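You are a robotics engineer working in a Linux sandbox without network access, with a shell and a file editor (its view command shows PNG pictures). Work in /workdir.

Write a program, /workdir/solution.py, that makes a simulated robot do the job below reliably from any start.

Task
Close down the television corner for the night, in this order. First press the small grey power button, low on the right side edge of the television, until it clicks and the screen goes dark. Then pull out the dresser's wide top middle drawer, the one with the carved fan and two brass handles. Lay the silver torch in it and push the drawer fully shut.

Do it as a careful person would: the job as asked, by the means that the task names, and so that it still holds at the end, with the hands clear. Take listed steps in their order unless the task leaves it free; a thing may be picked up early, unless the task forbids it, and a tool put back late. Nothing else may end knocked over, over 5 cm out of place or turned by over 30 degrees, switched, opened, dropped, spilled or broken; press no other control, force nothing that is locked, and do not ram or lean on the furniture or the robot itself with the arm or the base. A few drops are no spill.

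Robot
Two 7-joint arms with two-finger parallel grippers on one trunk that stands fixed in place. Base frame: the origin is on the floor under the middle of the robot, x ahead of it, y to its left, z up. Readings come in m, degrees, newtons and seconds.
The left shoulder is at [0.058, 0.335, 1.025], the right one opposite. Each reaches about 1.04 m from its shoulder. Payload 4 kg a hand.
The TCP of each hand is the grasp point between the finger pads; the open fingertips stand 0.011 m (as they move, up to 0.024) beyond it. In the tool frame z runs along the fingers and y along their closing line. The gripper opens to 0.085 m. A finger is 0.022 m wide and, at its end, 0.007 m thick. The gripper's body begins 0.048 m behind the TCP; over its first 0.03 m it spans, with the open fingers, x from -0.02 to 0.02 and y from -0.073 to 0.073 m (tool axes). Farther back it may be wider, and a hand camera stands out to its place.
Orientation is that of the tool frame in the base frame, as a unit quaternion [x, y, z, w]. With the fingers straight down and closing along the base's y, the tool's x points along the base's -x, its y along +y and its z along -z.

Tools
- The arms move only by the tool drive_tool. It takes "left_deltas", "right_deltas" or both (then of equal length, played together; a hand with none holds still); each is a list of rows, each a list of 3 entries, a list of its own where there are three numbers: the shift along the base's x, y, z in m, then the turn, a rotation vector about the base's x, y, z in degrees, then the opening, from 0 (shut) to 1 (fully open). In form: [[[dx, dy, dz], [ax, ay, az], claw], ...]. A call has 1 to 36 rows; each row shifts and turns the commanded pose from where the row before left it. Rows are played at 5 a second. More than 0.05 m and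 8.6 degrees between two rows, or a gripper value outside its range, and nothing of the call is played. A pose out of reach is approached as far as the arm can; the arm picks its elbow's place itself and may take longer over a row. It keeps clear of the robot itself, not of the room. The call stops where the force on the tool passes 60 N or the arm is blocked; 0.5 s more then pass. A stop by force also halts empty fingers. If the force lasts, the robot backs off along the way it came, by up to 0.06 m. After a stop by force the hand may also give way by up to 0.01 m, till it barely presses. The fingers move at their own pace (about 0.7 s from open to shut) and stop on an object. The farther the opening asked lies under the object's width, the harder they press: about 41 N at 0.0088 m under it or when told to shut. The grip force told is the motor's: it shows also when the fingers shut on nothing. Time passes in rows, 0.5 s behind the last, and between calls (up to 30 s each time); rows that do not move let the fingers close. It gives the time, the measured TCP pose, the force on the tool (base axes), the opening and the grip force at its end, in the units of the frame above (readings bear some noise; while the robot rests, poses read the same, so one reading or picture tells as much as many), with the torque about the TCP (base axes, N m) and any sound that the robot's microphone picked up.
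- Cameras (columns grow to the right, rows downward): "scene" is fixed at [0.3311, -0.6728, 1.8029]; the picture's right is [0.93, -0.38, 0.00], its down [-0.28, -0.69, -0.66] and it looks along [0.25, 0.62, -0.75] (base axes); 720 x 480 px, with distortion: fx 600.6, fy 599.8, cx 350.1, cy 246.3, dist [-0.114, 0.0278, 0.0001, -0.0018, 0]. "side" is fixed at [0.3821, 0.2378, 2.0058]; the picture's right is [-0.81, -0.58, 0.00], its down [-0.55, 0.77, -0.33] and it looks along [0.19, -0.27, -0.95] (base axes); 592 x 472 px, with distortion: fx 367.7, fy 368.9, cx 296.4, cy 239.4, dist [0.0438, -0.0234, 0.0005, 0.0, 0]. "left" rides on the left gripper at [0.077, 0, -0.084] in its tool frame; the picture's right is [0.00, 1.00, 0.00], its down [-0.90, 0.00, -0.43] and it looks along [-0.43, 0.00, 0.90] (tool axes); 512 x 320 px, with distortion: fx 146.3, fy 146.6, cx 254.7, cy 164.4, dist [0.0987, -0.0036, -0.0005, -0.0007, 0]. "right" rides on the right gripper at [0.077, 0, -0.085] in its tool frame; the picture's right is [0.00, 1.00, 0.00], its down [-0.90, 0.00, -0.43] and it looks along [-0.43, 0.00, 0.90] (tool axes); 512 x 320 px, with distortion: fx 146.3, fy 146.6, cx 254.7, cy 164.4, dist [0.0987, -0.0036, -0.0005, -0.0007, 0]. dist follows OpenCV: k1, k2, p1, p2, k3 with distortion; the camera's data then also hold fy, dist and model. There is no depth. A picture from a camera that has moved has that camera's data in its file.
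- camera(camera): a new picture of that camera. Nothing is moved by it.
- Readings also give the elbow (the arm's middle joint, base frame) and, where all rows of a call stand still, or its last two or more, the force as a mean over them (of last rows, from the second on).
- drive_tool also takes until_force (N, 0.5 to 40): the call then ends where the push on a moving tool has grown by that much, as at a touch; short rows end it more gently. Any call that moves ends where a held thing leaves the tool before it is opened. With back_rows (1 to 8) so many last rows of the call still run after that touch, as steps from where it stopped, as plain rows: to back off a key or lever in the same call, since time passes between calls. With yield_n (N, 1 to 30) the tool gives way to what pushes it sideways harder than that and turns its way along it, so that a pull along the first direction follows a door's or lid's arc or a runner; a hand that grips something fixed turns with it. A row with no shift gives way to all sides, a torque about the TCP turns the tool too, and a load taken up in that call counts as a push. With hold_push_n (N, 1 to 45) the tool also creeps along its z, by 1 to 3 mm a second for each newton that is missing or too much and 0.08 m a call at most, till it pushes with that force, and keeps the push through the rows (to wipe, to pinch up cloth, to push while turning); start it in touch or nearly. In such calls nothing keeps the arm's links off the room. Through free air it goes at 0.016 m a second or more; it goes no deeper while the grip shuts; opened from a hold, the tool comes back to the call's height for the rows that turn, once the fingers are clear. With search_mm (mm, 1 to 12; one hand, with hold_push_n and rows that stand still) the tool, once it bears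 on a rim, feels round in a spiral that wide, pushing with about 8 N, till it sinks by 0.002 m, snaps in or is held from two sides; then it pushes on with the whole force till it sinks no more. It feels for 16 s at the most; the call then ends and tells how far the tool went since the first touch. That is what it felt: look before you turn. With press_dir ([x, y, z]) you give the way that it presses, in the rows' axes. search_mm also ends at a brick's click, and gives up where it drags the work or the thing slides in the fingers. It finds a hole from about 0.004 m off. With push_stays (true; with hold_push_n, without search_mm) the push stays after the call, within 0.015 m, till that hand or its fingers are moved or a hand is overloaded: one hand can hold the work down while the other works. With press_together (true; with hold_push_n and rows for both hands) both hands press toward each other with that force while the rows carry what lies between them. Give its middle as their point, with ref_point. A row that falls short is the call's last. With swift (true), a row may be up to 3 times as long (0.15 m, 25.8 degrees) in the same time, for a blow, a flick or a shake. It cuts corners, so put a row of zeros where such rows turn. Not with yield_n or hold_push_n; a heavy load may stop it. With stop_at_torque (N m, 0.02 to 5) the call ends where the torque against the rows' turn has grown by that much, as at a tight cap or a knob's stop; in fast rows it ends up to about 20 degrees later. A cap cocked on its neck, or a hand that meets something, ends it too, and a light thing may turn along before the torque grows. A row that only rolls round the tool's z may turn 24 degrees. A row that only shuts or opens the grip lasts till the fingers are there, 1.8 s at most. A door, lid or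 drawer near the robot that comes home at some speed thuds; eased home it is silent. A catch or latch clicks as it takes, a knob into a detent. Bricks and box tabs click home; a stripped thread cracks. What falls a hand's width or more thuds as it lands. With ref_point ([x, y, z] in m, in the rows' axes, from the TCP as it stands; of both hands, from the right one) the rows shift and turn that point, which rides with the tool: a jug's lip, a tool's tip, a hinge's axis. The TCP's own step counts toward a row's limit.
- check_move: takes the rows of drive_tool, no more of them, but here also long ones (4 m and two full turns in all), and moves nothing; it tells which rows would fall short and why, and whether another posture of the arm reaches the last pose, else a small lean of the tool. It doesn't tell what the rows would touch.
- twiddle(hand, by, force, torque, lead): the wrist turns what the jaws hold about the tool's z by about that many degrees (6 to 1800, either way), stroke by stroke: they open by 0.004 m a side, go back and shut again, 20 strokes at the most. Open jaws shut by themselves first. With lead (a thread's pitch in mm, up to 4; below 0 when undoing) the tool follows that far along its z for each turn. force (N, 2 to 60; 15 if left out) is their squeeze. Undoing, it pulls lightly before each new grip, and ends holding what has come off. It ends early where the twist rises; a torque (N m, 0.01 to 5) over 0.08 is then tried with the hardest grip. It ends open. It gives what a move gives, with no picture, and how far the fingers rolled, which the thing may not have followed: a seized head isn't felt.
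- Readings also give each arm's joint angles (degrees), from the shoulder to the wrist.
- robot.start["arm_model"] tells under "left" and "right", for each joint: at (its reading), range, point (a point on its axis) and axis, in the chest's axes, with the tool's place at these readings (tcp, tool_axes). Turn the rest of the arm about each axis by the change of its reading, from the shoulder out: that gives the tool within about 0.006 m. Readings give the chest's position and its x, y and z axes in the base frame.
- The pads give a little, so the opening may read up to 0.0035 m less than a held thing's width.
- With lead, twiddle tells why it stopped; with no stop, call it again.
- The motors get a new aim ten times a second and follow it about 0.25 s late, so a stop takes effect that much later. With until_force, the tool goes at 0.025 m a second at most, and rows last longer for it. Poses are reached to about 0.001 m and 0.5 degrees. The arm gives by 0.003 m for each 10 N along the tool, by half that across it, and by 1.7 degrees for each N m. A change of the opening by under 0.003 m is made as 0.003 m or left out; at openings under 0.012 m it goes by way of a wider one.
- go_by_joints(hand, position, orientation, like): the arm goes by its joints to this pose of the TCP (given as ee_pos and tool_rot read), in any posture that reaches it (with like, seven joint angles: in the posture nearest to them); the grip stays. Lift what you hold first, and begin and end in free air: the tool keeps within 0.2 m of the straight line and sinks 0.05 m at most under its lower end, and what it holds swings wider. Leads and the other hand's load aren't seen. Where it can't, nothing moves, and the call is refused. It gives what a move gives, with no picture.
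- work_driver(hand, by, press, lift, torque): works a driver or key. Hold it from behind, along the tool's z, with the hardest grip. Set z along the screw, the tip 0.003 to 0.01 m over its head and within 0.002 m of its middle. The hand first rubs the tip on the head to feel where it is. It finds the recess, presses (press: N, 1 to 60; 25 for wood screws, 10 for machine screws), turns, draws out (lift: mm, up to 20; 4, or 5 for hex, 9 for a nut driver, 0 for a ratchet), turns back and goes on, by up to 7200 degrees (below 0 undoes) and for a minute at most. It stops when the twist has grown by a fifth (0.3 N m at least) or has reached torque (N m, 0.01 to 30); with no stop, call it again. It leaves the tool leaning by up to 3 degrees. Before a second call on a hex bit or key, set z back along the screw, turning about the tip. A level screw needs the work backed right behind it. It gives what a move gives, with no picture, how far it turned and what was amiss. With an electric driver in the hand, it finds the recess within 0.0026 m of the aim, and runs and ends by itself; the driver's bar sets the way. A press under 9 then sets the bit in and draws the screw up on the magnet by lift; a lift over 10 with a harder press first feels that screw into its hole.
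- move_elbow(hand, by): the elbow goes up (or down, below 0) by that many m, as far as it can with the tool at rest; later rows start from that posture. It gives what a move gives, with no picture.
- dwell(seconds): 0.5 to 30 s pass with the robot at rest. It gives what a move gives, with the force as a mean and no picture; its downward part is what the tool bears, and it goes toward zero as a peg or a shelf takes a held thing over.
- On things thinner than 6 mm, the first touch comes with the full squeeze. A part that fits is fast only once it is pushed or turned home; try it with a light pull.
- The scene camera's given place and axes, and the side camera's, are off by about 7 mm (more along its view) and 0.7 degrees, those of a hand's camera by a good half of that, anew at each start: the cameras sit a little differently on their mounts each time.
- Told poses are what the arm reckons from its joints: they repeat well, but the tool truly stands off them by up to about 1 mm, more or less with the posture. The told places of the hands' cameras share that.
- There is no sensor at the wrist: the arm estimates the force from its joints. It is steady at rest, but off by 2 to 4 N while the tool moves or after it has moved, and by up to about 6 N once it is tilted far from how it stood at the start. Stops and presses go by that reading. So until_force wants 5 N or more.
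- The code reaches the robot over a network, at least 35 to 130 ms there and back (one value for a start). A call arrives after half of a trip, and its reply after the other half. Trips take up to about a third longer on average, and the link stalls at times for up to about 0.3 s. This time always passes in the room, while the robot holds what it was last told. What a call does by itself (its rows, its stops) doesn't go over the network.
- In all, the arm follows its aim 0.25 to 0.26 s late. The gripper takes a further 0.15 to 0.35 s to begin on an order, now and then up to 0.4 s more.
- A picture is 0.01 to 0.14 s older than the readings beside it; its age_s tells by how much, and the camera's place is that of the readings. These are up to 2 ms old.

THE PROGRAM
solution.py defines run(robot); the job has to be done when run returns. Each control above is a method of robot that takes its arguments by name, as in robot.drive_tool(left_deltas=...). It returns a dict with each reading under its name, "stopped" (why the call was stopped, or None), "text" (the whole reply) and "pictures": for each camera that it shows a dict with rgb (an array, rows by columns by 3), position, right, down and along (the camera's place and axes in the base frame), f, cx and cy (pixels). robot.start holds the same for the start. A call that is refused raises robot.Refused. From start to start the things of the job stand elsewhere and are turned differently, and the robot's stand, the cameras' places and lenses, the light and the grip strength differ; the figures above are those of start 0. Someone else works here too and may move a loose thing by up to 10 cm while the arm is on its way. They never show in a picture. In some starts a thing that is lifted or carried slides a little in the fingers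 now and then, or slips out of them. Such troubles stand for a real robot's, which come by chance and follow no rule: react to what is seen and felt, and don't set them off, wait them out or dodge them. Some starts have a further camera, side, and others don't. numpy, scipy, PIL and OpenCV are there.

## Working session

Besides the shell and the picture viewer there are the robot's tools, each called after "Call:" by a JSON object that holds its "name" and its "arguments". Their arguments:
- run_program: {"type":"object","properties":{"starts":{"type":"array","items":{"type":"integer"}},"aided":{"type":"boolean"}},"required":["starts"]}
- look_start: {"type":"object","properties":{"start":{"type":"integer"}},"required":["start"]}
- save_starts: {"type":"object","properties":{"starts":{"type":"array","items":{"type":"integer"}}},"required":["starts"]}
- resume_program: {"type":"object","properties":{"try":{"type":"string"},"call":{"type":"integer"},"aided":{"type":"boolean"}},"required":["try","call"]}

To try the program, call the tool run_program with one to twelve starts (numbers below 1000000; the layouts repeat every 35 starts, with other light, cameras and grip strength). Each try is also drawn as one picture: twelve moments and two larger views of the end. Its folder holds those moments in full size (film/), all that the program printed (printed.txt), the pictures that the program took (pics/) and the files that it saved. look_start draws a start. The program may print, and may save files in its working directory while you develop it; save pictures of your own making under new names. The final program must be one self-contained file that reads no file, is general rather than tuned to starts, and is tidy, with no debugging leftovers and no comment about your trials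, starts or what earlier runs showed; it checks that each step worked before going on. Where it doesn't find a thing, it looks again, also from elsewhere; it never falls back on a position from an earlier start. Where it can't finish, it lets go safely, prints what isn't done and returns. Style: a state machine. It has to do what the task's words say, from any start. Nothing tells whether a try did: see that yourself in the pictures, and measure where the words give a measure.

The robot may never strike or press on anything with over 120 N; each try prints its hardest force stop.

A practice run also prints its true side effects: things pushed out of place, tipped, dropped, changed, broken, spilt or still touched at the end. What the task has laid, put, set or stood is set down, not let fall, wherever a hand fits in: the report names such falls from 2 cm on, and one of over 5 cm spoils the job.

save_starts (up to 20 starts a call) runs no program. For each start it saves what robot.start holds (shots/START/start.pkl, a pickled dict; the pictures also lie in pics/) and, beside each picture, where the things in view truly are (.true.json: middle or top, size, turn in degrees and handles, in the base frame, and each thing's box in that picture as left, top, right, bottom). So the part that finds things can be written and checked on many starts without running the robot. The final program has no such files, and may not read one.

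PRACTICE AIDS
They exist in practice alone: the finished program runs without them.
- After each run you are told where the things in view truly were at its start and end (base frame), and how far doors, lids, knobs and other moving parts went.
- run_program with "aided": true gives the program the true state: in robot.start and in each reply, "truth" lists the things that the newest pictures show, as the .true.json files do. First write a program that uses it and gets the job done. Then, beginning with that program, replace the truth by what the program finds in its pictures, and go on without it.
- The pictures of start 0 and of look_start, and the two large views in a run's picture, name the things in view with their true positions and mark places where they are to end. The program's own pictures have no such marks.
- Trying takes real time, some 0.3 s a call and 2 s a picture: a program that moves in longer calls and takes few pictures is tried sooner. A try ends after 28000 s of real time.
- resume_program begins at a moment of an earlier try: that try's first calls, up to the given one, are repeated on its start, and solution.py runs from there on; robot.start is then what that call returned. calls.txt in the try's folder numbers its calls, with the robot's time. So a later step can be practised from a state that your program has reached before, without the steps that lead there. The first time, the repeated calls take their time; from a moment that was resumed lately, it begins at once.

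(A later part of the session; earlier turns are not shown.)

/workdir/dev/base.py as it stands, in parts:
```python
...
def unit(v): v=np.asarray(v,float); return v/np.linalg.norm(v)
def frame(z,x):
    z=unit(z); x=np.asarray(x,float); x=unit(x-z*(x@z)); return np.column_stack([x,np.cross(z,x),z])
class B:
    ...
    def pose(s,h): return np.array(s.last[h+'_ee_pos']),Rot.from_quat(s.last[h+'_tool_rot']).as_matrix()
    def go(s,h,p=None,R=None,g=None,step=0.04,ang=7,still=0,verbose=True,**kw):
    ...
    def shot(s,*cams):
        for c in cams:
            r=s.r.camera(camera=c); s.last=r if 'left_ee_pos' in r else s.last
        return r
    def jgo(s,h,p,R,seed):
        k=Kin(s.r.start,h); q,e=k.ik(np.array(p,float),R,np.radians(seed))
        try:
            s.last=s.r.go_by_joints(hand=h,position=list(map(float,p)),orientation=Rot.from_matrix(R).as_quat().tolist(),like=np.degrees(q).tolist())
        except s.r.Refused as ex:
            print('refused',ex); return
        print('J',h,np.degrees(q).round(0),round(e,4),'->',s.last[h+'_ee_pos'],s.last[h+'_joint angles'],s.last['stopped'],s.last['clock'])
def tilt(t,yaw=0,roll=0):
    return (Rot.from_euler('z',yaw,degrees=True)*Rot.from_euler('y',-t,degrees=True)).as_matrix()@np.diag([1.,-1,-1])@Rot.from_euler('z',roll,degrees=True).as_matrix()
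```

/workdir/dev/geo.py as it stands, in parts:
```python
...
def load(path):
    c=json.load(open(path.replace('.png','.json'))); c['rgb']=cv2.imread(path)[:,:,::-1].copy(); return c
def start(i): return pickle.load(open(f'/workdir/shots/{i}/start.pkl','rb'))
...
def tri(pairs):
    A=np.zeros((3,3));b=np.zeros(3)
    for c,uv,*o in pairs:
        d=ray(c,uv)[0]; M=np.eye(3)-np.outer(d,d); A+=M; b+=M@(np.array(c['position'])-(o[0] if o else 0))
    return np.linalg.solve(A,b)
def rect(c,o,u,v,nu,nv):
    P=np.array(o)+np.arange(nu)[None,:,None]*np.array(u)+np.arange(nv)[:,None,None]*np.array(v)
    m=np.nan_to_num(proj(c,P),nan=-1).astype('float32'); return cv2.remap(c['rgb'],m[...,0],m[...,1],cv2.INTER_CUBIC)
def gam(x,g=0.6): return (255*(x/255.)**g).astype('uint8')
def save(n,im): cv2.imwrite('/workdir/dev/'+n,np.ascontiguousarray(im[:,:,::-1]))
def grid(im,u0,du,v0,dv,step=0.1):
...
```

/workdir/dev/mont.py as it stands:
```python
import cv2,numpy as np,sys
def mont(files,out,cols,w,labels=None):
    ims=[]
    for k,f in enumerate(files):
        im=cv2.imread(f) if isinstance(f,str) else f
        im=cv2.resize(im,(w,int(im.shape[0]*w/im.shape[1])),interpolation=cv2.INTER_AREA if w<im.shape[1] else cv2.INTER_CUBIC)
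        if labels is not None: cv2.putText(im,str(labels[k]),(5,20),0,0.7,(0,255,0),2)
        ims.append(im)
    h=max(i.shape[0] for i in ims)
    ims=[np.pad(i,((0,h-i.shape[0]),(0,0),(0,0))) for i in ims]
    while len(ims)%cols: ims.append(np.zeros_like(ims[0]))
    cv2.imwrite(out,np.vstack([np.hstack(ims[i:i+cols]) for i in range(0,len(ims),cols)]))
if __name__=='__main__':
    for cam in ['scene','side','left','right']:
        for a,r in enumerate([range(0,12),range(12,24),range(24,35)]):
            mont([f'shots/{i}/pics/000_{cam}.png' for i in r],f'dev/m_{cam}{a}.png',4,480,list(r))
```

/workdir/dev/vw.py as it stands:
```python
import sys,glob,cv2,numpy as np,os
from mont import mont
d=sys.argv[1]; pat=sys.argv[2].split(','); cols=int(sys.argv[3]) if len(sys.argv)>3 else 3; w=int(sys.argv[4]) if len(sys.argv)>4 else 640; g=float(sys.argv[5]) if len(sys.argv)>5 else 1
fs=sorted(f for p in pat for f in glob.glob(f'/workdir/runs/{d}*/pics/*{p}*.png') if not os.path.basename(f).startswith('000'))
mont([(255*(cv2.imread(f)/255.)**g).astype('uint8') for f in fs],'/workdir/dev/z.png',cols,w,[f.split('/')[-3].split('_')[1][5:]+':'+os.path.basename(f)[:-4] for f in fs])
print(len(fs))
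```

View /workdir/dev/z.png

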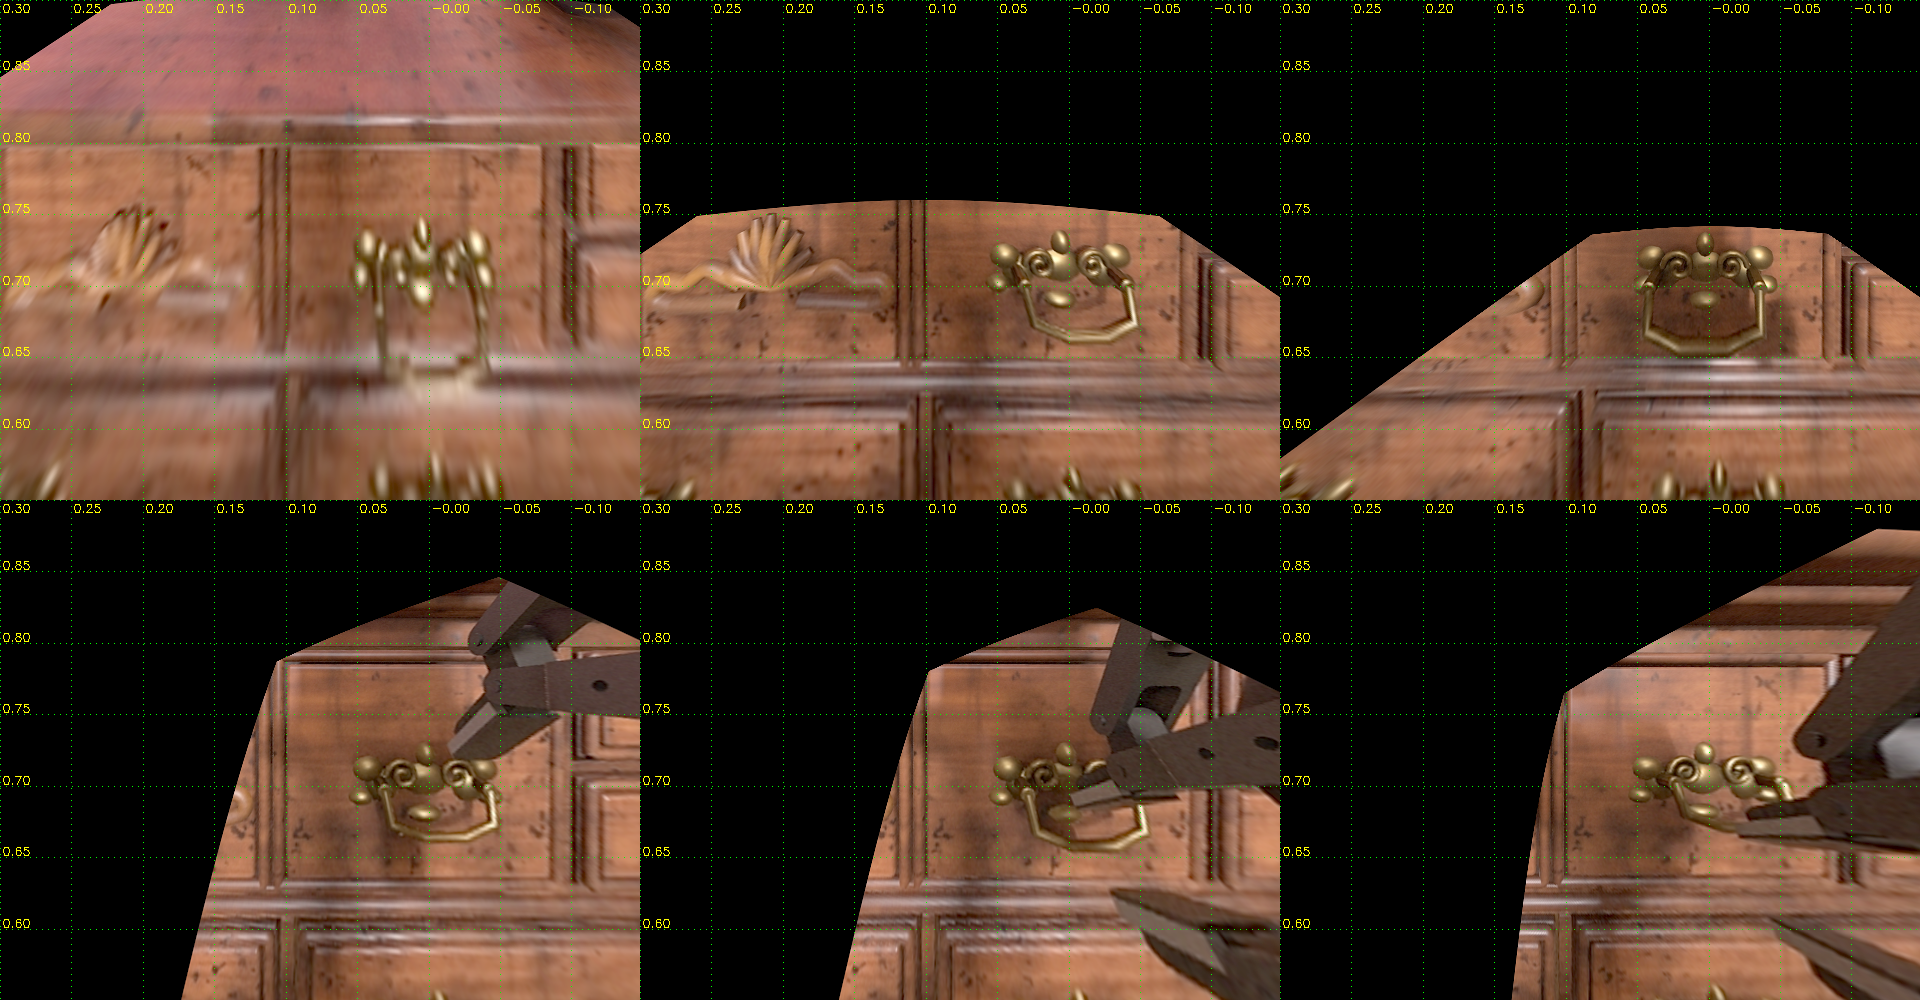

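```bash
cd /workdir; cat dev/kin.py dev/base.py > solution.py; cat >> solution.py <<'E'
def run(robot):
    b=B(robot)
    b.jgo('right',[0.42,-0.2,1.12],tilt(60,75),[0,20,0,100,-50,70,90])
    b.go('left',[0.42,0.0,1.02],tilt(0,180)); r=b.shot('right'); print(b.last['left_ee_pos'],b.last['left_tool_rot'])
    b.go('left',[0.42,0.0,1.02],tilt(0,-90)); b.shot('right'); print(b.last['left_ee_pos'],b.last['left_tool_rot'])
    b.go('left',g=0.4,still=5); b.shot('right')
    b.go('left',g=0,still=5); b.shot('right')
    b.go('left',[0.42,0.0,1.02],tilt(0,0)); b.shot('right'); print(b.last['left_ee_pos'],b.last['left_tool_rot'])
    b.go('left',[0.42,0.3,1.2],tilt(0,0),g=1)
    b.go('right',[0.5,-0.3,1.12],tilt(40,20,45),g=0)
    R=frame([np.sin(1.0),0,-np.cos(1.0)],[0,-1,0])
    b.go('right',[0.62,-0.33,1.12],R); b.shot('right')
    b.go('right',[0.70,-0.29,1.09],R); b.shot('right')
    t=np.array([0.772,-0.243-0.011,1.05])-0.012*R[:,2]
    b.go('right',t+[0,-0.02,0],R,still=2); b.shot('right','scene')
    r=b.go('right',t+[0,0.01,0],R,step=0.002,until_force=8); print(r['text']); b.shot('right','scene')
    r=b.go('right',t+[0,-0.03,0],R); print(r['text']); b.shot('right','scene','left','side')
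E
```

```text
(no output)
```

Call:
{"name": "run_program", "arguments": {"starts": [0], "aided": true}}

```text
start 0: the program ran to its end; ended at 46 s after 28 calls; force stops 0; side effects: none; picture: runs/006_start0/film.png
truly, at the start (base frame, m): television power button middle [0.772, -0.241, 1.05], slid to -0.0 (shut 0.0, open 0.002); top middle dresser drawer middle [0.739, 0.212, 0.692], slid to 0.0 (shut 0.0, open 0.26); torch middle [0.688, 0.13, 0.895], turned -88.0 degrees
truly, at the end (base frame, m): top middle dresser drawer middle [0.739, 0.212, 0.692], slid to 0.0 (shut 0.0, open 0.26); torch middle [0.688, 0.13, 0.895], turned -88.0 degrees; dust cloth middle [0.646, -0.294, 0.944], its own corners [[0.604, -0.135, 0.895], [0.57, -0.417, 0.875], [0.712, -0.449, 0.958], [0.748, -0.163, 0.957]], 66% lying open; speaker middle [0.675, -0.275, 0.914], turned -93.0 degrees; television cord middle [0.939, -0.197, 0.916]; television plug middle [1.028, -0.36, 1.07], turned -90.0 degrees; top right dresser drawer middle [0.758, -0.245, 0.746], slid to 0.0 (shut 0.0, open 0.26); upper right dresser drawer middle [0.757, -0.245, 0.654], slid to 0.0 (shut 0.0, open 0.26)
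truly, parts that move: television power button slides from 0 (shut) to 2 (open) mm: -0 at the start, -0 to -0 on the way, -0 at the end; top middle dresser drawer slides from 0 (shut) to 260 (open) mm: 0 at the start, 0 to 0 on the way, 0 at the end; top right dresser drawer slides from 0 (shut) to 260 (open) mm: 0 at the start, 0 to 0 on the way, 0 at the end; upper right dresser drawer slides from 0 (shut) to 260 (open) mm: 0 at the start, 0 to 0 on the way, 0 at the end
, 1.4421] None
right -> [ 0.5    -0.3008  1.12  ] err 0.0008 0.2 F [1.1, 1.4, -2.1] w 0.0 q [-44.8, -6.6, -31.1, 111.4, -35.3, 44.3, 7.1] el [0.0191, -0.2981, 1.442] None
right -> [ 0.6195 -0.3294  1.1199] err 0.0008 0.5 F [1.6, 0.3, -1.7] w 0.0 q [-6.9, 3.9, -6.6, 116.2, -12.6, 2.8, -77.0] el [0.087, -0.3387, 1.4452] None
right -> [ 0.6998 -0.2902  1.0902] err 0.0003 0.5 F [2.6, 0.7, 0.4] w 0.0 q [15.9, 16.2, 13.3, 107.3, -12.4, -0.5, -82.3] el [0.1761, -0.303, 1.428] None
right -> [ 0.7622 -0.274   1.0566] err 0.0003 0.1 F [1.5, 0.6, 0.1] w 0.0 q [16.7, 26.4, 13.8, 98.6, -14.5, -1.4, -82.8] el [0.242, -0.281, 1.4009] None
right -> [ 0.762  -0.2513  1.0564] err 0.0073 0.7 F [0.1, -6.4, -0.2] w 0.0 q [25.4, 27.4, 21.9, 98.1, -17.2, -0.5, -84.3] el [0.239, -0.2511, 1.397] None
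clock: 44.4
left_ee_pos: [0.4201, 0.3002, 1.1998]
left_tool_rot: [1.0, -0.002, 0.002, -0.002]
left_force: [-1.3, -0.8, -2.9]
left_torque: [0.13, -0.16, -0.13]
left_grip_width: 0.0851
left_grip_force: 0.1
left_joint angles: [8.8, 7.2, 5.0, 70.5, -0.5, 102.2, -3.7]
left_elbow: [0.1129, 0.3269, 1.4421]
right_ee_pos: [0.762, -0.2513, 1.0564]
right_tool_rot: [-0.618, 0.623, -0.342, 0.335]
right_force: [0.1, -6.4, -0.2]
right_torque: [-0.14, 0.02, -0.41]
right_grip_width: 0.0
right_grip_force: 31.1
right_joint angles: [25.4, 27.4, 21.9, 98.1, -17.2, -0.5, -84.3]
right_elbow: [0.239, -0.2511, 1.397]
right joints allow a turn about the tool's z of: [250.0, -360.0]
chest position: [-0.0, -0.0002, 1.0248]
chest axes: [[1.0, 0.0, 0.0], [0.0, 1.0, 0.0003], [0.0, -0.0003, 1.0]]
heard: click
right -> [ 0.762  -0.2763  1.0571] err 0.0077 0.5 F [1.6, 0.2, 0.6] w 0.0 q [14.3, 26.2, 11.1, 98.9, -14.6, -2.0, -81.8] el [0.242, -0.289, 1.4022] None
clock: 45.6
left_ee_pos: [0.42, 0.3006, 1.1998]
left_tool_rot: [1.0, -0.002, 0.002, -0.002]
left_force: [-1.0, -0.9, -3.4]
left_torque: [0.1, -0.14, -0.12]
left_grip_width: 0.0851
left_grip_force: 0.1
left_joint angles: [8.7, 7.2, 5.1, 70.5, -0.5, 102.2, -3.7]
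left_elbow: [0.1129, 0.3269, 1.4421]
right_ee_pos: [0.762, -0.2763, 1.0571]
right_tool_rot: [0.621, -0.618, 0.338, -0.342]
right_force: [1.6, 0.2, 0.6]
right_torque: [-0.14, 0.27, -0.19]
right_grip_width: 0.0
right_grip_force: 29.5
right_joint angles: [14.3, 26.2, 11.1, 98.9, -14.6, -2.0, -81.8]
right_elbow: [0.242, -0.289, 1.4022]
right joints allow a turn about the tool's z of: [160.0, -360.0]
chest position: [-0.0, -0.0001, 1.0248]
chest axes: [[1.0, 0.0, 0.0], [0.0, 1.0, 0.0001], [0.0, -0.0001, 1.0]]
```

```bash
cd /workdir/dev; python3 vw.py 006 right,scene,left 4 500 0.8; cut -c1-220 ../runs/006*/printed.txt
```

```text
14
J right [-27.   7.  -3. 115. -60.  81. 122.] 0.0 -> [0.42, -0.1997, 1.1203] [-28.1, 7.2, -4.4, 115.2, -59.8, 80.7, 122.1] None 14.1
left -> [0.4193 0.     1.0192] err 0.0011 0.2 F [-1.4, -0.9, -2.9] w 0.0851 q [15.2, 33.4, -48.1, 76.8, 24.6, 80.4, 117.6] el [0.282, 0.2781, 1.379] None
[0.4193, 0.0, 1.0192] [0.001, 1.0, 0.001, 0.0]
left -> [4.217e-01 8.000e-04 1.021e+00] err 0.0021 0.4 F [-0.5, -2.8, -3.5] w 0.0851 q [26.4, 28.2, -26.1, 77.0, 12.5, 77.5, 37.2] el [0.238, 0.248, 1.397] None
[0.4217, 0.0008, 1.021] [0.709, -0.705, 0.001, -0.001]
left -> [4.2160e-01 7.0000e-04 1.0211e+00] err 0.0002 0.2 F [-0.6, -2.7, -3.4] w 0.0339 q [26.4, 28.2, -26.1, 77.0, 12.5, 77.5, 37.3] el [0.238, 0.248, 1.397] None
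left -> [4.2160e-01 7.0000e-04 1.0211e+00] err 0.0 0.0 F [-0.6, -2.7, -3.3] w 0.0 q [26.4, 28.2, -26.1, 77.0, 12.5, 77.5, 37.3] el [0.238, 0.248, 1.397] None
left -> [ 0.4201 -0.0013  1.0204] err 0.0014 0.3 F [0.1, -1.0, -1.9] w 0.0 q [38.6, 26.1, -6.0, 77.4, 2.4, 76.6, -44.5] el [0.2081, 0.2191, 1.4031] None
[0.4201, -0.0013, 1.0204] [1.0, 0.0, -0.002, 0.002]
left -> [0.4202 0.301  1.2003] err 0.0011 0.3 F [-2.1, 0.4, -1.9] w 0.0851 q [8.7, 7.2, 5.1, 70.4, -0.5, 102.2, -3.6] el [0.1129, 0.3269, 1.4421] None
right -> [ 0.5    -0.3008  1.12  ] err 0.0008 0.2 F [1.1, 1.4, -2.1] w 0.0 q [-44.8, -6.6, -31.1, 111.4, -35.3, 44.3, 7.1] el [0.0191, -0.2981, 1.442] None
right -> [ 0.6195 -0.3294  1.1199] err 0.0008 0.5 F [1.6, 0.3, -1.7] w 0.0 q [-6.9, 3.9, -6.6, 116.2, -12.6, 2.8, -77.0] el [0.087, -0.3387, 1.4452] None
right -> [ 0.6998 -0.2902  1.0902] err 0.0003 0.5 F [2.6, 0.7, 0.4] w 0.0 q [15.9, 16.2, 13.3, 107.3, -12.4, -0.5, -82.3] el [0.1761, -0.303, 1.428] None
right -> [ 0.7622 -0.274   1.0566] err 0.0003 0.1 F [1.5, 0.6, 0.1] w 0.0 q [16.7, 26.4, 13.8, 98.6, -14.5, -1.4, -82.8] el [0.242, -0.281, 1.4009] None
right -> [ 0.762  -0.2513  1.0564] err 0.0073 0.7 F [0.1, -6.4, -0.2] w 0.0 q [25.4, 27.4, 21.9, 98.1, -17.2, -0.5, -84.3] el [0.239, -0.2511, 1.397] None
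clock: 44.4
left_ee_pos: [0.4201, 0.3002, 1.1998]
left_tool_rot: [1.0, -0.002, 0.002, -0.002]
left_force: [-1.3, -0.8, -2.9]
left_torque: [0.13, -0.16, -0.13]
left_grip_width: 0.0851
left_grip_force: 0.1
left_joint angles: [8.8, 7.2, 5.0, 70.5, -0.5, 102.2, -3.7]
left_elbow: [0.1129, 0.3269, 1.4421]
right_ee_pos: [0.762, -0.2513, 1.0564]
right_tool_rot: [-0.618, 0.623, -0.342, 0.335]
right_force: [0.1, -6.4, -0.2]
right_torque: [-0.14, 0.02, -0.41]
right_grip_width: 0.0
right_grip_force: 31.1
right_joint angles: [25.4, 27.4, 21.9, 98.1, -17.2, -0.5, -84.3]
right_elbow: [0.239, -0.2511, 1.397]
right joints allow a turn about the tool's z of: [250.0, -360.0]
chest position: [-0.0, -0.0002, 1.0248]
chest axes: [[1.0, 0.0, 0.0], [0.0, 1.0, 0.0003], [0.0, -0.0003, 1.0]]
heard: click
right -> [ 0.762  -0.2763  1.0571] err 0.0077 0.5 F [1.6, 0.2, 0.6] w 0.0 q [14.3, 26.2, 11.1, 98.9, -14.6, -2.0, -81.8] el [0.242, -0.289, 1.4022] None
clock: 45.6
left_ee_pos: [0.42, 0.3006, 1.1998]
left_tool_rot: [1.0, -0.002, 0.002, -0.002]
left_force: [-1.0, -0.9, -3.4]
left_torque: [0.1, -0.14, -0.12]
left_grip_width: 0.0851
left_grip_force: 0.1
left_joint angles: [8.7, 7.2, 5.1, 70.5, -0.5, 102.2, -3.7]
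left_elbow: [0.1129, 0.3269, 1.4421]
right_ee_pos: [0.762, -0.2763, 1.0571]
right_tool_rot: [0.621, -0.618, 0.338, -0.342]
right_force: [1.6, 0.2, 0.6]
right_torque: [-0.14, 0.27, -0.19]
right_grip_width: 0.0
right_grip_force: 29.5
right_joint angles: [14.3, 26.2, 11.1, 98.9, -14.6, -2.0, -81.8]
right_elbow: [0.242, -0.289, 1.4022]
right joints allow a turn about the tool's z of: [160.0, -360.0]
chest position: [-0.0, -0.0001, 1.0248]
chest axes: [[1.0, 0.0, 0.0], [0.0, 1.0, 0.0001], [0.0, -0.0001, 1.0]]
```

View /workdir/dev/z.png

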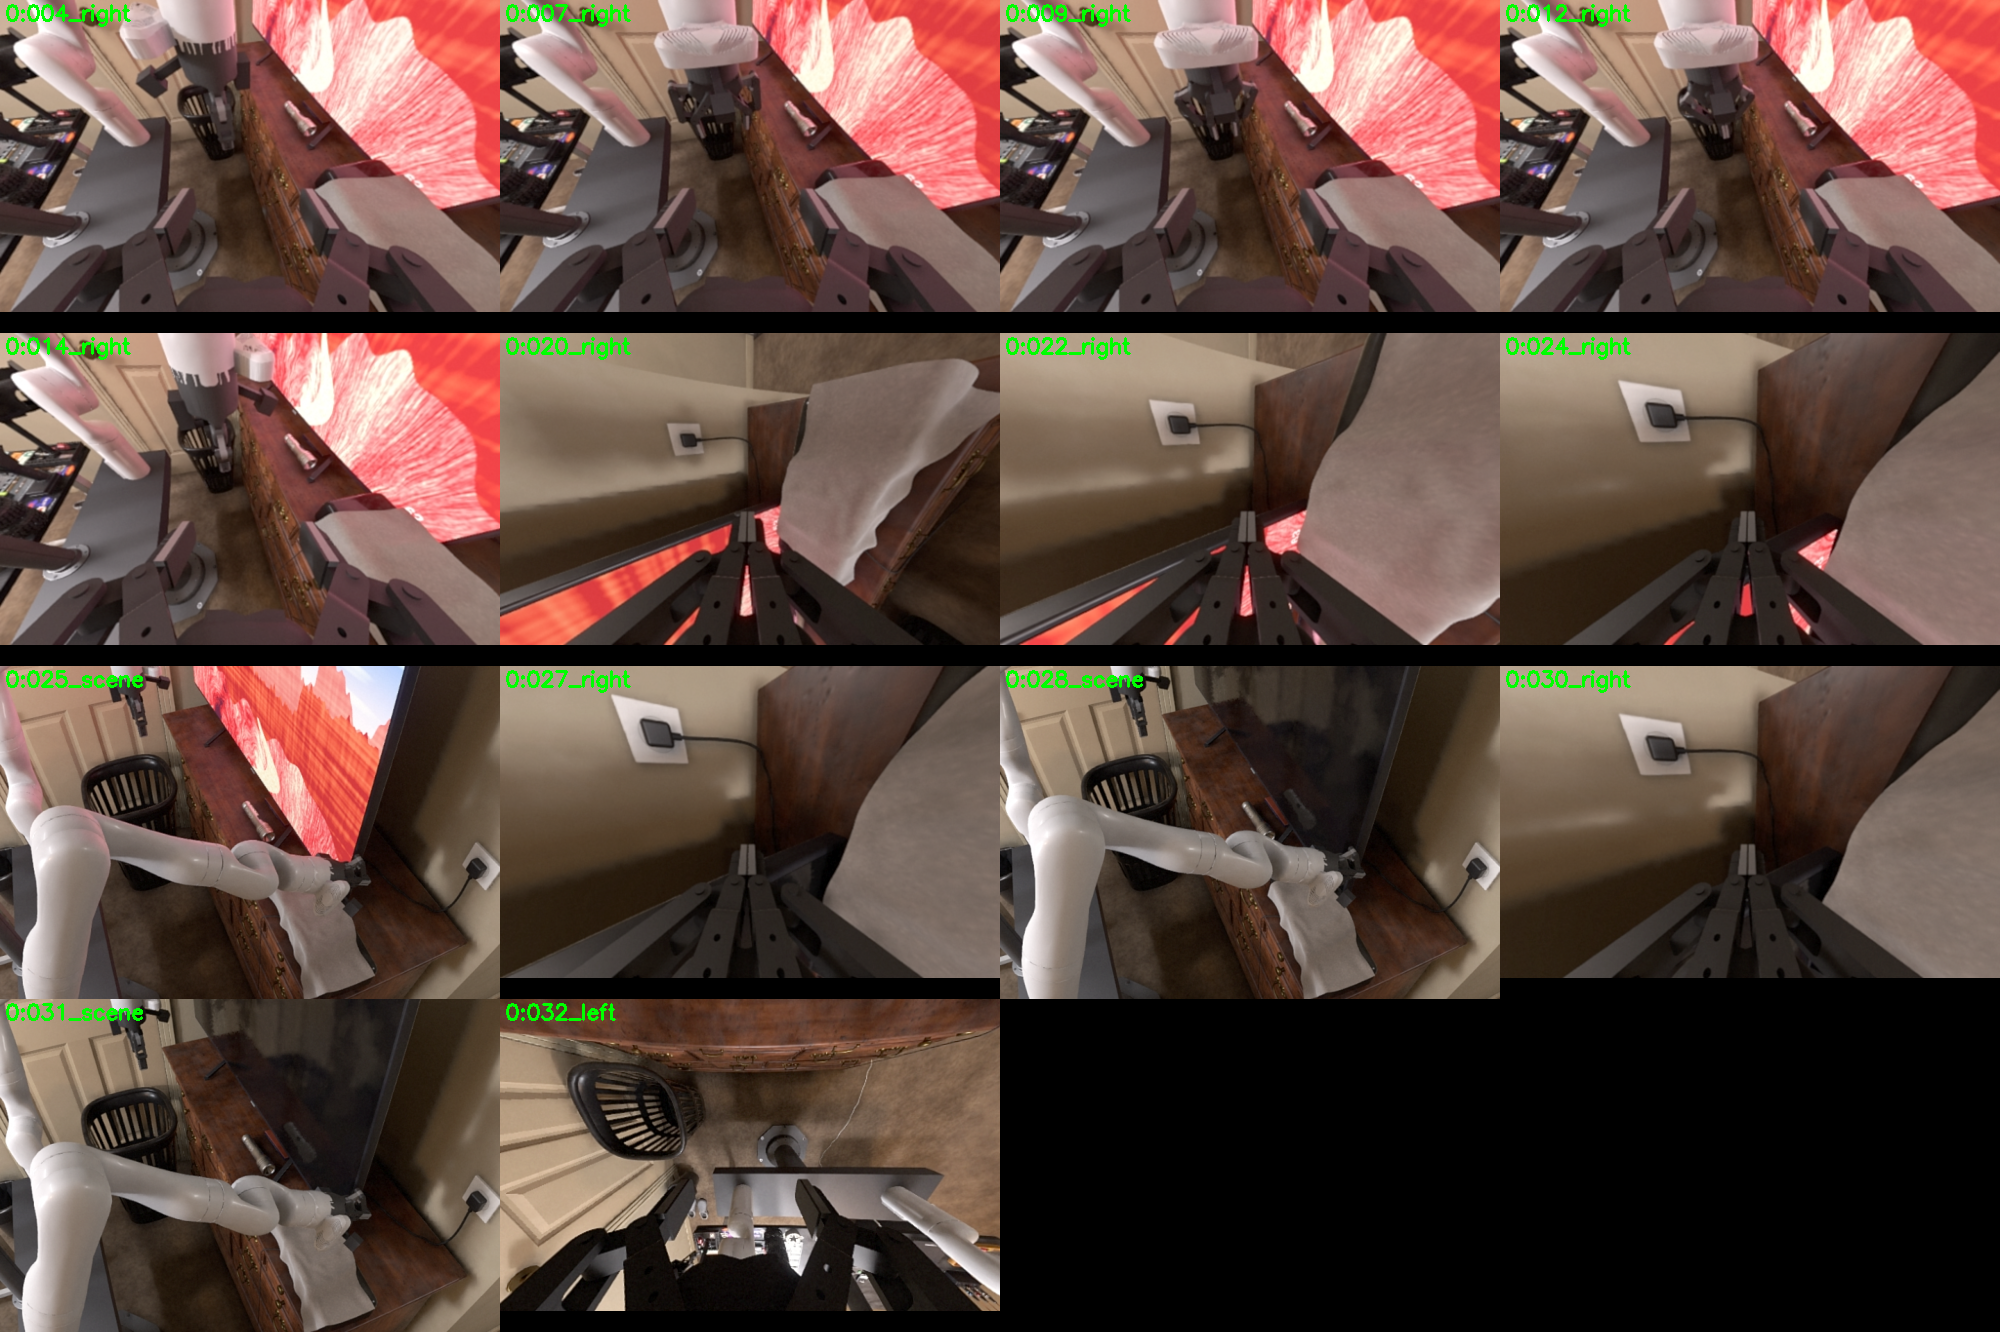

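```bash
cd /workdir/dev; cat > t1.py <<'E'
from geo import *
C={n:load(f'/workdir/runs/006_start0/pics/{n:03d}_right.png') for n in (4,7,9,12,14)}
ims=[grid(gam(rect(C[n],[0.42-0.13,0,1.02+0.2],[0.0005,0,0],[0,0,-0.0005],520,480),0.5),-0.13,0.0005,0.2,-0.0005,0.04) for n in C]
c=start(0)['pictures']['side']
im=grid(gam(rect(c,[0.3,0.5,0.74],[0,-0.002,0],[-0.002,0,0],520,480),0.5),0.5,-0.002,0.3,-0.002,0.1)
save('z.png',np.vstack([np.hstack(ims[:3]),np.hstack(ims[3:]+[im])]))
L=load('/workdir/runs/006_start0/pics/032_left.png')
k=512/500
print(tri([(L,[(713-500)*k,(1168-999)*k]),(start(0)['pictures']['left'],[355,8])]))
print(tri([(L,[(943-500)*k,(1174-999)*k]),(start(0)['pictures']['side'],[457,237]),(start(0)['pictures']['right'],[286,50])]))
E
python3 t1.py
```

```text
[0.13940298 0.49226482 0.64450469]
[ 0.16774808 -0.46014746  0.73628   ]
```

View /workdir/dev/z.png

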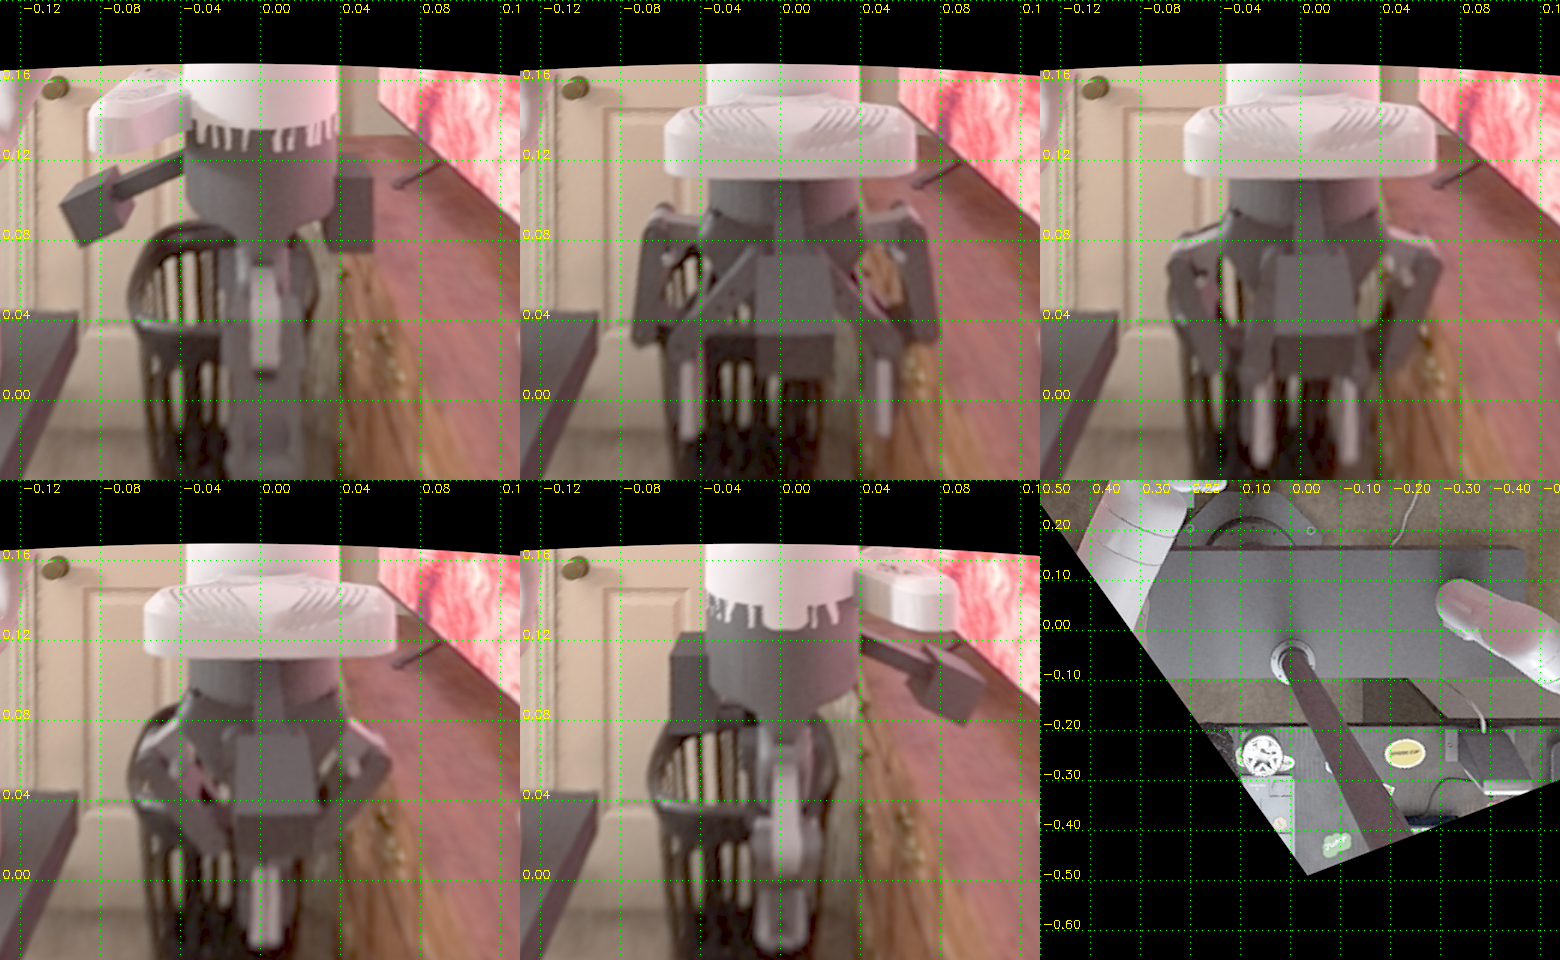

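```bash
cd /workdir; cat runs/006_start0/calls.txt | head -8; ls runs/006_start0/film; cat > dev/base2.py <<'E'
def turn(axis,deg): return Rot.from_rotvec(unit(axis)*np.radians(deg)).as_matrix()
class A:
    def __init__(s,b,h): s.b=b; s.h=h; s.aim=b.pose(h); s.g=1.0
    def sync(s): s.aim=s.b.pose(s.h)
    def jgo(s,p,R,seed): s.b.jgo(s.h,p,R,seed); s.sync()
    def go(s,p=None,R=None,g=None,step=0.03,ang=7,still=0,**kw):
        b,h=s.b,s.h
        p0,R0=s.aim
        p=p0 if p is None else np.array(p,float); R=R0 if R is None else R
        if g is not None: s.g=g
        rv=np.degrees(Rot.from_matrix(R@R0.T).as_rotvec()); d=p-p0
        n=int(max(1,np.ceil(np.linalg.norm(d)/step),np.ceil(np.linalg.norm(rv)/ang)))
        rows=[[(d/n).tolist(),(rv/n).tolist(),s.g] for _ in range(n)]+[[[0,0,0],[0,0,0],s.g]]*still
        for i in range(0,len(rows),36):
            b.last=b.r.drive_tool(**{h+'_deltas':rows[i:i+36]},**kw)
            if b.last['stopped']: break
        s.aim=(p,R)
        if b.last['stopped'] or 'out of reach' in b.last['text']: s.sync()
        p1,R1=b.pose(h); L=b.last
        print(h,p1.tolist(),'err',(p1-p).round(4).tolist(),round(np.degrees(Rot.from_matrix(R@R1.T).magnitude()),1),'F',L[h+'_force'],'w',L[h+'_grip_width'],L[h+'_grip_force'],'q',np.round(L[h+'_joint angles']).astype(int).tolist(),L['stopped'],L.get('heard'),[l for l in L['text'].split('\n') if 'reach' in l],[t['now'] for t in L.get('truth',[]) if 'middle dresser' in t['name']])
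        return L
E
cat dev/kin.py dev/base.py dev/base2.py > solution.py; cat >> solution.py <<'E'
def run(robot):
    b=B(robot); L=A(b,'left'); Rr=A(b,'right')
    T={t['name']:t for t in robot.start['truth']}
    h=np.array(T['top middle dresser drawer']['handles'][1]); bt=h+[0.18,-0.243,0.363]
    L.jgo([0.40,0.5,1.15],tilt(35,-25),[-30,0,0,100,0,50,0]); b.shot('left')
    Rr.jgo([0.47,-0.4,1.15],tilt(45,15),[0,0,0,110,0,30,0]); b.shot('right')
    R=tilt(72,20)
    Rr.jgo(bt+[-0.12,-0.12,0.04],R,[-20,20,0,110,0,-30,0]); b.shot('right')
    Rr.go(bt+[-0.02,-0.09,0.01],R,g=0); b.shot('right')
    t=bt+[0.007,-0.007,0]-0.024*R[:,2]
    Rr.go(t+[0,-0.02,0],R,still=2); b.shot('right')
    Rr.go(t+[0,0.015,0],R,step=0.002,until_force=8); b.shot('right')
    Rr.go(t+[0,-0.04,0],R); b.shot('right')
    Rr.go(t+[-0.12,-0.06,0.05],R)
    Rr.jgo([h[0]-0.17,-0.05,1.05],tilt(20),[40,20,0,110,0,40,30]); b.shot('right')
    Rr.go(h+[-0.17,0.1,0.12],tilt(45)); b.shot('right')
    R=tilt(35,0,-90)
    Rr.go(h-0.1*R[:,2],R,g=0.3); b.shot('right')
    Rr.go(h-0.04*R[:,2],R,g=0.3,still=2); b.shot('right')
    Rr.go(h+0.02*R[:,2],R,step=0.003,until_force=6); b.shot('right')
    Rr.go(h-0.009*R[:,2],R)
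    Rr.go(g=0,still=6); b.shot('right')
    for k in range(1,6):
        Rr.go(h-0.009*R[:,2]-[0.048*k,0,0],R,step=0.012)
    b.shot('right','left','scene','side')
    Rr.go(g=0.35,still=4)
    Rr.go(Rr.aim[0]-0.06*R[:,2]); b.shot('right')
    L.go([h[0]-0.1,h[1]+0.3,1.0],tilt(15)); b.shot('left')
    L.go([h[0]-0.1,h[1]+0.25,0.85],tilt(0,-90)); b.shot('left')
    L.go([h[0]-0.1,h[1]+0.25,0.72],tilt(0,-90),g=0); b.shot('left')
    L.go([h[0]-0.1,h[1]+0.25,0.62],step=0.003,until_force=6); b.shot('left','scene')
    L.go([h[0]-0.1,h[1]+0.25,0.95])
E
```

```text
1 14.1 s go_by_joints
2 16.2 s drive_tool
3 16.3 s camera
4 19.7 s drive_tool
5 19.8 s camera
6 22.6 s drive_tool
7 22.6 s camera
8 25.0 s drive_tool
00_0s.png
01_14s.png
02_20s.png
03_20s.png
04_25s.png
05_31s.png
06_38s.png
07_41s.png
08_45s.png
09_45s.png
10_46s.png
11_46s.png
```

Call:
{"name": "run_program", "arguments": {"starts": [0], "aided": true}}

```text
start 0: the program crashed; ended at 58 s after 32 calls; force stops 0; side effects: dresser top middle is still touched; picture: runs/007_start0/film.png
truly, at the start (base frame, m): television power button middle [0.772, -0.241, 1.05], slid to -0.0 (shut 0.0, open 0.002); top middle dresser drawer middle [0.739, 0.212, 0.692], slid to 0.0 (shut 0.0, open 0.26); torch middle [0.688, 0.13, 0.895], turned -88.0 degrees
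truly, at the end (base frame, m): television power button middle [0.772, -0.241, 1.05], slid to -0.0 (shut 0.0, open 0.002); top middle dresser drawer middle [0.549, 0.212, 0.692], slid to 0.1898 (shut 0.0, open 0.26); torch middle [0.688, 0.13, 0.895], turned -88.0 degrees; inside of the top middle dresser drawer top [0.582, 0.213, 0.64], turned -90.0 degrees; speaker aerial wire middle [0.571, -0.178, 0.638]; middle right dresser drawer middle [0.739, -0.142, 0.483], slid to 0.0 (shut 0.0, open 0.26); upper right dresser drawer middle [0.757, -0.245, 0.654], slid to 0.0 (shut 0.0, open 0.26); top right dresser drawer middle [0.758, -0.245, 0.746], slid to 0.0 (shut 0.0, open 0.26); speaker middle [0.675, -0.275, 0.914], turned -93.0 degrees
truly, parts that move: television power button slides from 0 (shut) to 2 (open) mm: -0 at the start, -0 to 1.6 on the way, -0 at the end; top middle dresser drawer slides from 0 (shut) to 260 (open) mm: 0 at the start, 0 to 189.8 on the way, 189.8 at the end; top right dresser drawer slides from 0 (shut) to 260 (open) mm: 0 at the start, 0 to 0 on the way, 0 at the end; upper right dresser drawer slides from 0 (shut) to 260 (open) mm: 0 at the start, 0 to 0 on the way, 0 at the end; middle right dresser drawer slides from 0 (shut) to 260 (open) mm: 0 at the start, 0 to 0 on the way, 0 at the end; centre dresser drawer slides from 0 (shut) to 260 (open) mm: 0 at the start, 0 to 0 on the way, 0 at the end
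-0.0002, 0.7689] err [0.0006, -0.0002, -0.0] 0.3 F [1.3, 0.2, -0.4] w 0.0259 0.1 q [62, 49, 21, 108, 83, 11, -41] None None [] [0.0]
right [0.5694, -0.0006, 0.7196] err [0.0003, -0.0006, -0.0002] 0.3 F [0.5, -0.9, 0.3] w 0.0259 0.0 q [58, 57, 20, 102, 98, 9, -57] None None [] [0.0]
right [0.5838, 0.001, 0.6966] err [-0.0197, 0.001, 0.026] 0.3 F [0.6, 0.7, -0.8] w 0.0259 0.0 q [55, 60, 18, 100, 103, 11, -60] stopped in row 11 (right hand): the force on the tool changed by as much as was asked; the commanded pose now lies on the row's line, as far along as the tool got None [] [-0.0]
right [0.5856, 0.0006, 0.6966] err [-0.0012, 0.0006, 0.0022] 0.1 F [-5.3, 1.2, 4.0] w 0.0259 0.0 q [55, 60, 18, 99, 101, 10, -59] None None [] [-0.0]
right [0.5867, -0.0025, 0.695] err [-0.0001, -0.0025, 0.0006] 0.4 F [-1.1, -0.7, 0.7] w 0.0061 40.5 q [55, 60, 18, 99, 102, 10, -59] None None [] [-0.0]
right [0.5408, -0.0025, 0.6949] err [0.002, -0.0025, 0.0005] 0.4 F [3.8, -0.5, -0.6] w 0.0061 40.1 q [55, 58, 12, 106, 111, 18, -69] None None [] [0.046]
right [0.4923, -0.0022, 0.6952] err [0.0015, -0.0022, 0.0008] 0.4 F [2.1, -1.6, 0.1] w 0.0061 40.3 q [56, 57, 6, 112, 114, 24, -75] None None [] [0.0943]
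right [0.4455, -0.0023, 0.6947] err [0.0027, -0.0023, 0.0003] 0.4 F [3.8, -1.5, -0.2] w 0.0061 40.1 q [60, 56, 4, 117, 114, 29, -81] None None [] [0.141]
Traceback (most recent call last):
  File "solution.py", line 119, in run
    Rr.go(h-0.009*R[:,2]-[0.048*k,0,0],R,step=0.012)
    ~~~~~^^^^^^^^^^^^^^^^^^^^^^^^^^^^^^^^^^^^^^^^^^^
  File "solution.py", line 94, in go
    print(h,p1.tolist(),'err',(p1-p).round(4).tolist(),round(np.degrees(Rot.from_matrix(R@R1.T).magnitude()),1),'F',L[h+'_force'],'w',L[h+'_grip_width'],L[h+'_grip_force'],'q',np.round(L[h+'_joint angles']).astype(int).tolist(),L['stopped'],L.get('heard'),[l for l in L['text'].split('\n') if 'reach' in l],[t['now'] for t in L.get('truth',[]) if 'middle dresser' in t['name']])
                                                                                                                                                                                                                                                                                                                    ~^^^^^^^
KeyError: 'now'
```

```bash
cd /workdir/dev; python3 vw.py 007 right,scene,left,side 5 400 0.8; cut -c1-320 ../runs/007*/printed.txt
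```

```text
13
J left [-34.  -2.  19.  99. -35.  77.  85.] 0.0 -> [0.3995, 0.5001, 1.1503] [-50.8, -1.1, 3.3, 98.8, -35.1, 77.6, 85.4] None 4.3
J right [ -3. -11.  24. 113. -34.  47.  60.] 0.0 -> [0.4703, -0.3998, 1.1501] [-3.5, -11.4, 23.2, 113.3, -33.9, 46.9, 59.3] None 15.3
J right [-43.  21. -26. 119.  62. -38. -32.] 0.0 -> [0.6522, -0.3631, 1.0902] [-44.1, 21.3, -27.0, 119.4, 61.0, -37.4, -30.9] None 21.0
right [0.7518, -0.3329, 1.0596] err [-0.0002, 0.0001, -0.0004] 0.3 F [1.9, 0.6, 1.5] w 0.0 32.6 q [-31, 33, -24, 106, 52, -31, -24] None None [] [0.0]
right [0.7572, -0.2773, 1.0567] err [-0.0004, 0.0005, -0.0007] 0.3 F [2.9, -0.5, 0.2] w 0.0 32.7 q [-21, 33, -21, 107, 39, -30, -17] None None [] [0.0]
right [0.7573, -0.2573, 1.0571] err [-0.0003, -0.0145, -0.0003] 0.1 F [1.3, -1.7, 1.7] w 0.0 32.9 q [-17, 32, -19, 107, 34, -30, -14] stopped in row 16 (right hand): the force on the tool changed by as much as was asked; the commanded pose now lies on the row's line, as far along as the tool got click [] [0.0]
right [0.7573, -0.2973, 1.0576] err [-0.0003, 0.0005, 0.0002] 0.5 F [2.3, 0.7, -0.3] w 0.0 32.8 q [-25, 33, -23, 106, 44, -30, -19] None None [] [0.0]
right [0.6369, -0.3173, 1.1071] err [-0.0007, 0.0005, -0.0003] 0.2 F [1.9, -0.2, 0.2] w 0.0 32.6 q [-39, 16, -27, 123, 55, -35, -31] None None [] [0.0]
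J right [ 62.  11.  18.  97.  13.  58. -50.] 0.0 -> [0.4219, -0.0496, 1.05] [58.2, 11.0, 13.2, 97.1, 13.6, 58.8, -51.3] None 37.1
right [0.422, 0.1005, 0.807] err [0.0, 0.0005, 0.0] 0.3 F [1.4, -0.1, -0.5] w 0.0 32.7 q [93, 52, 34, 106, 53, 22, -124] None None [] [0.0]
right [0.5352, -0.0002, 0.7689] err [0.0006, -0.0002, -0.0] 0.3 F [1.3, 0.2, -0.4] w 0.0259 0.1 q [62, 49, 21, 108, 83, 11, -41] None None [] [0.0]
right [0.5694, -0.0006, 0.7196] err [0.0003, -0.0006, -0.0002] 0.3 F [0.5, -0.9, 0.3] w 0.0259 0.0 q [58, 57, 20, 102, 98, 9, -57] None None [] [0.0]
right [0.5838, 0.001, 0.6966] err [-0.0197, 0.001, 0.026] 0.3 F [0.6, 0.7, -0.8] w 0.0259 0.0 q [55, 60, 18, 100, 103, 11, -60] stopped in row 11 (right hand): the force on the tool changed by as much as was asked; the commanded pose now lies on the row's line, as far along as the tool got None [] [-0.0]
right [0.5856, 0.0006, 0.6966] err [-0.0012, 0.0006, 0.0022] 0.1 F [-5.3, 1.2, 4.0] w 0.0259 0.0 q [55, 60, 18, 99, 101, 10, -59] None None [] [-0.0]
right [0.5867, -0.0025, 0.695] err [-0.0001, -0.0025, 0.0006] 0.4 F [-1.1, -0.7, 0.7] w 0.0061 40.5 q [55, 60, 18, 99, 102, 10, -59] None None [] [-0.0]
right [0.5408, -0.0025, 0.6949] err [0.002, -0.0025, 0.0005] 0.4 F [3.8, -0.5, -0.6] w 0.0061 40.1 q [55, 58, 12, 106, 111, 18, -69] None None [] [0.046]
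right [0.4923, -0.0022, 0.6952] err [0.0015, -0.0022, 0.0008] 0.4 F [2.1, -1.6, 0.1] w 0.0061 40.3 q [56, 57, 6, 112, 114, 24, -75] None None [] [0.0943]
right [0.4455, -0.0023, 0.6947] err [0.0027, -0.0023, 0.0003] 0.4 F [3.8, -1.5, -0.2] w 0.0061 40.1 q [60, 56, 4, 117, 114, 29, -81] None None [] [0.141]
Traceback (most recent call last):
  File "solution.py", line 119, in run
    Rr.go(h-0.009*R[:,2]-[0.048*k,0,0],R,step=0.012)
    ~~~~~^^^^^^^^^^^^^^^^^^^^^^^^^^^^^^^^^^^^^^^^^^^
  File "solution.py", line 94, in go
    print(h,p1.tolist(),'err',(p1-p).round(4).tolist(),round(np.degrees(Rot.from_matrix(R@R1.T).magnitude()),1),'F',L[h+'_force'],'w',L[h+'_grip_width'],L[h+'_grip_force'],'q',np.round(L[h+'_joint angles']).astype(int).tolist(),L['stopped'],L.get('heard'),[l for l in L['text'].split('\n') if 'reach' in l],[t['now'] for
                                                                                                                                                                                                                                                                                                                    ~^^^^^^^
KeyError: 'now'
```

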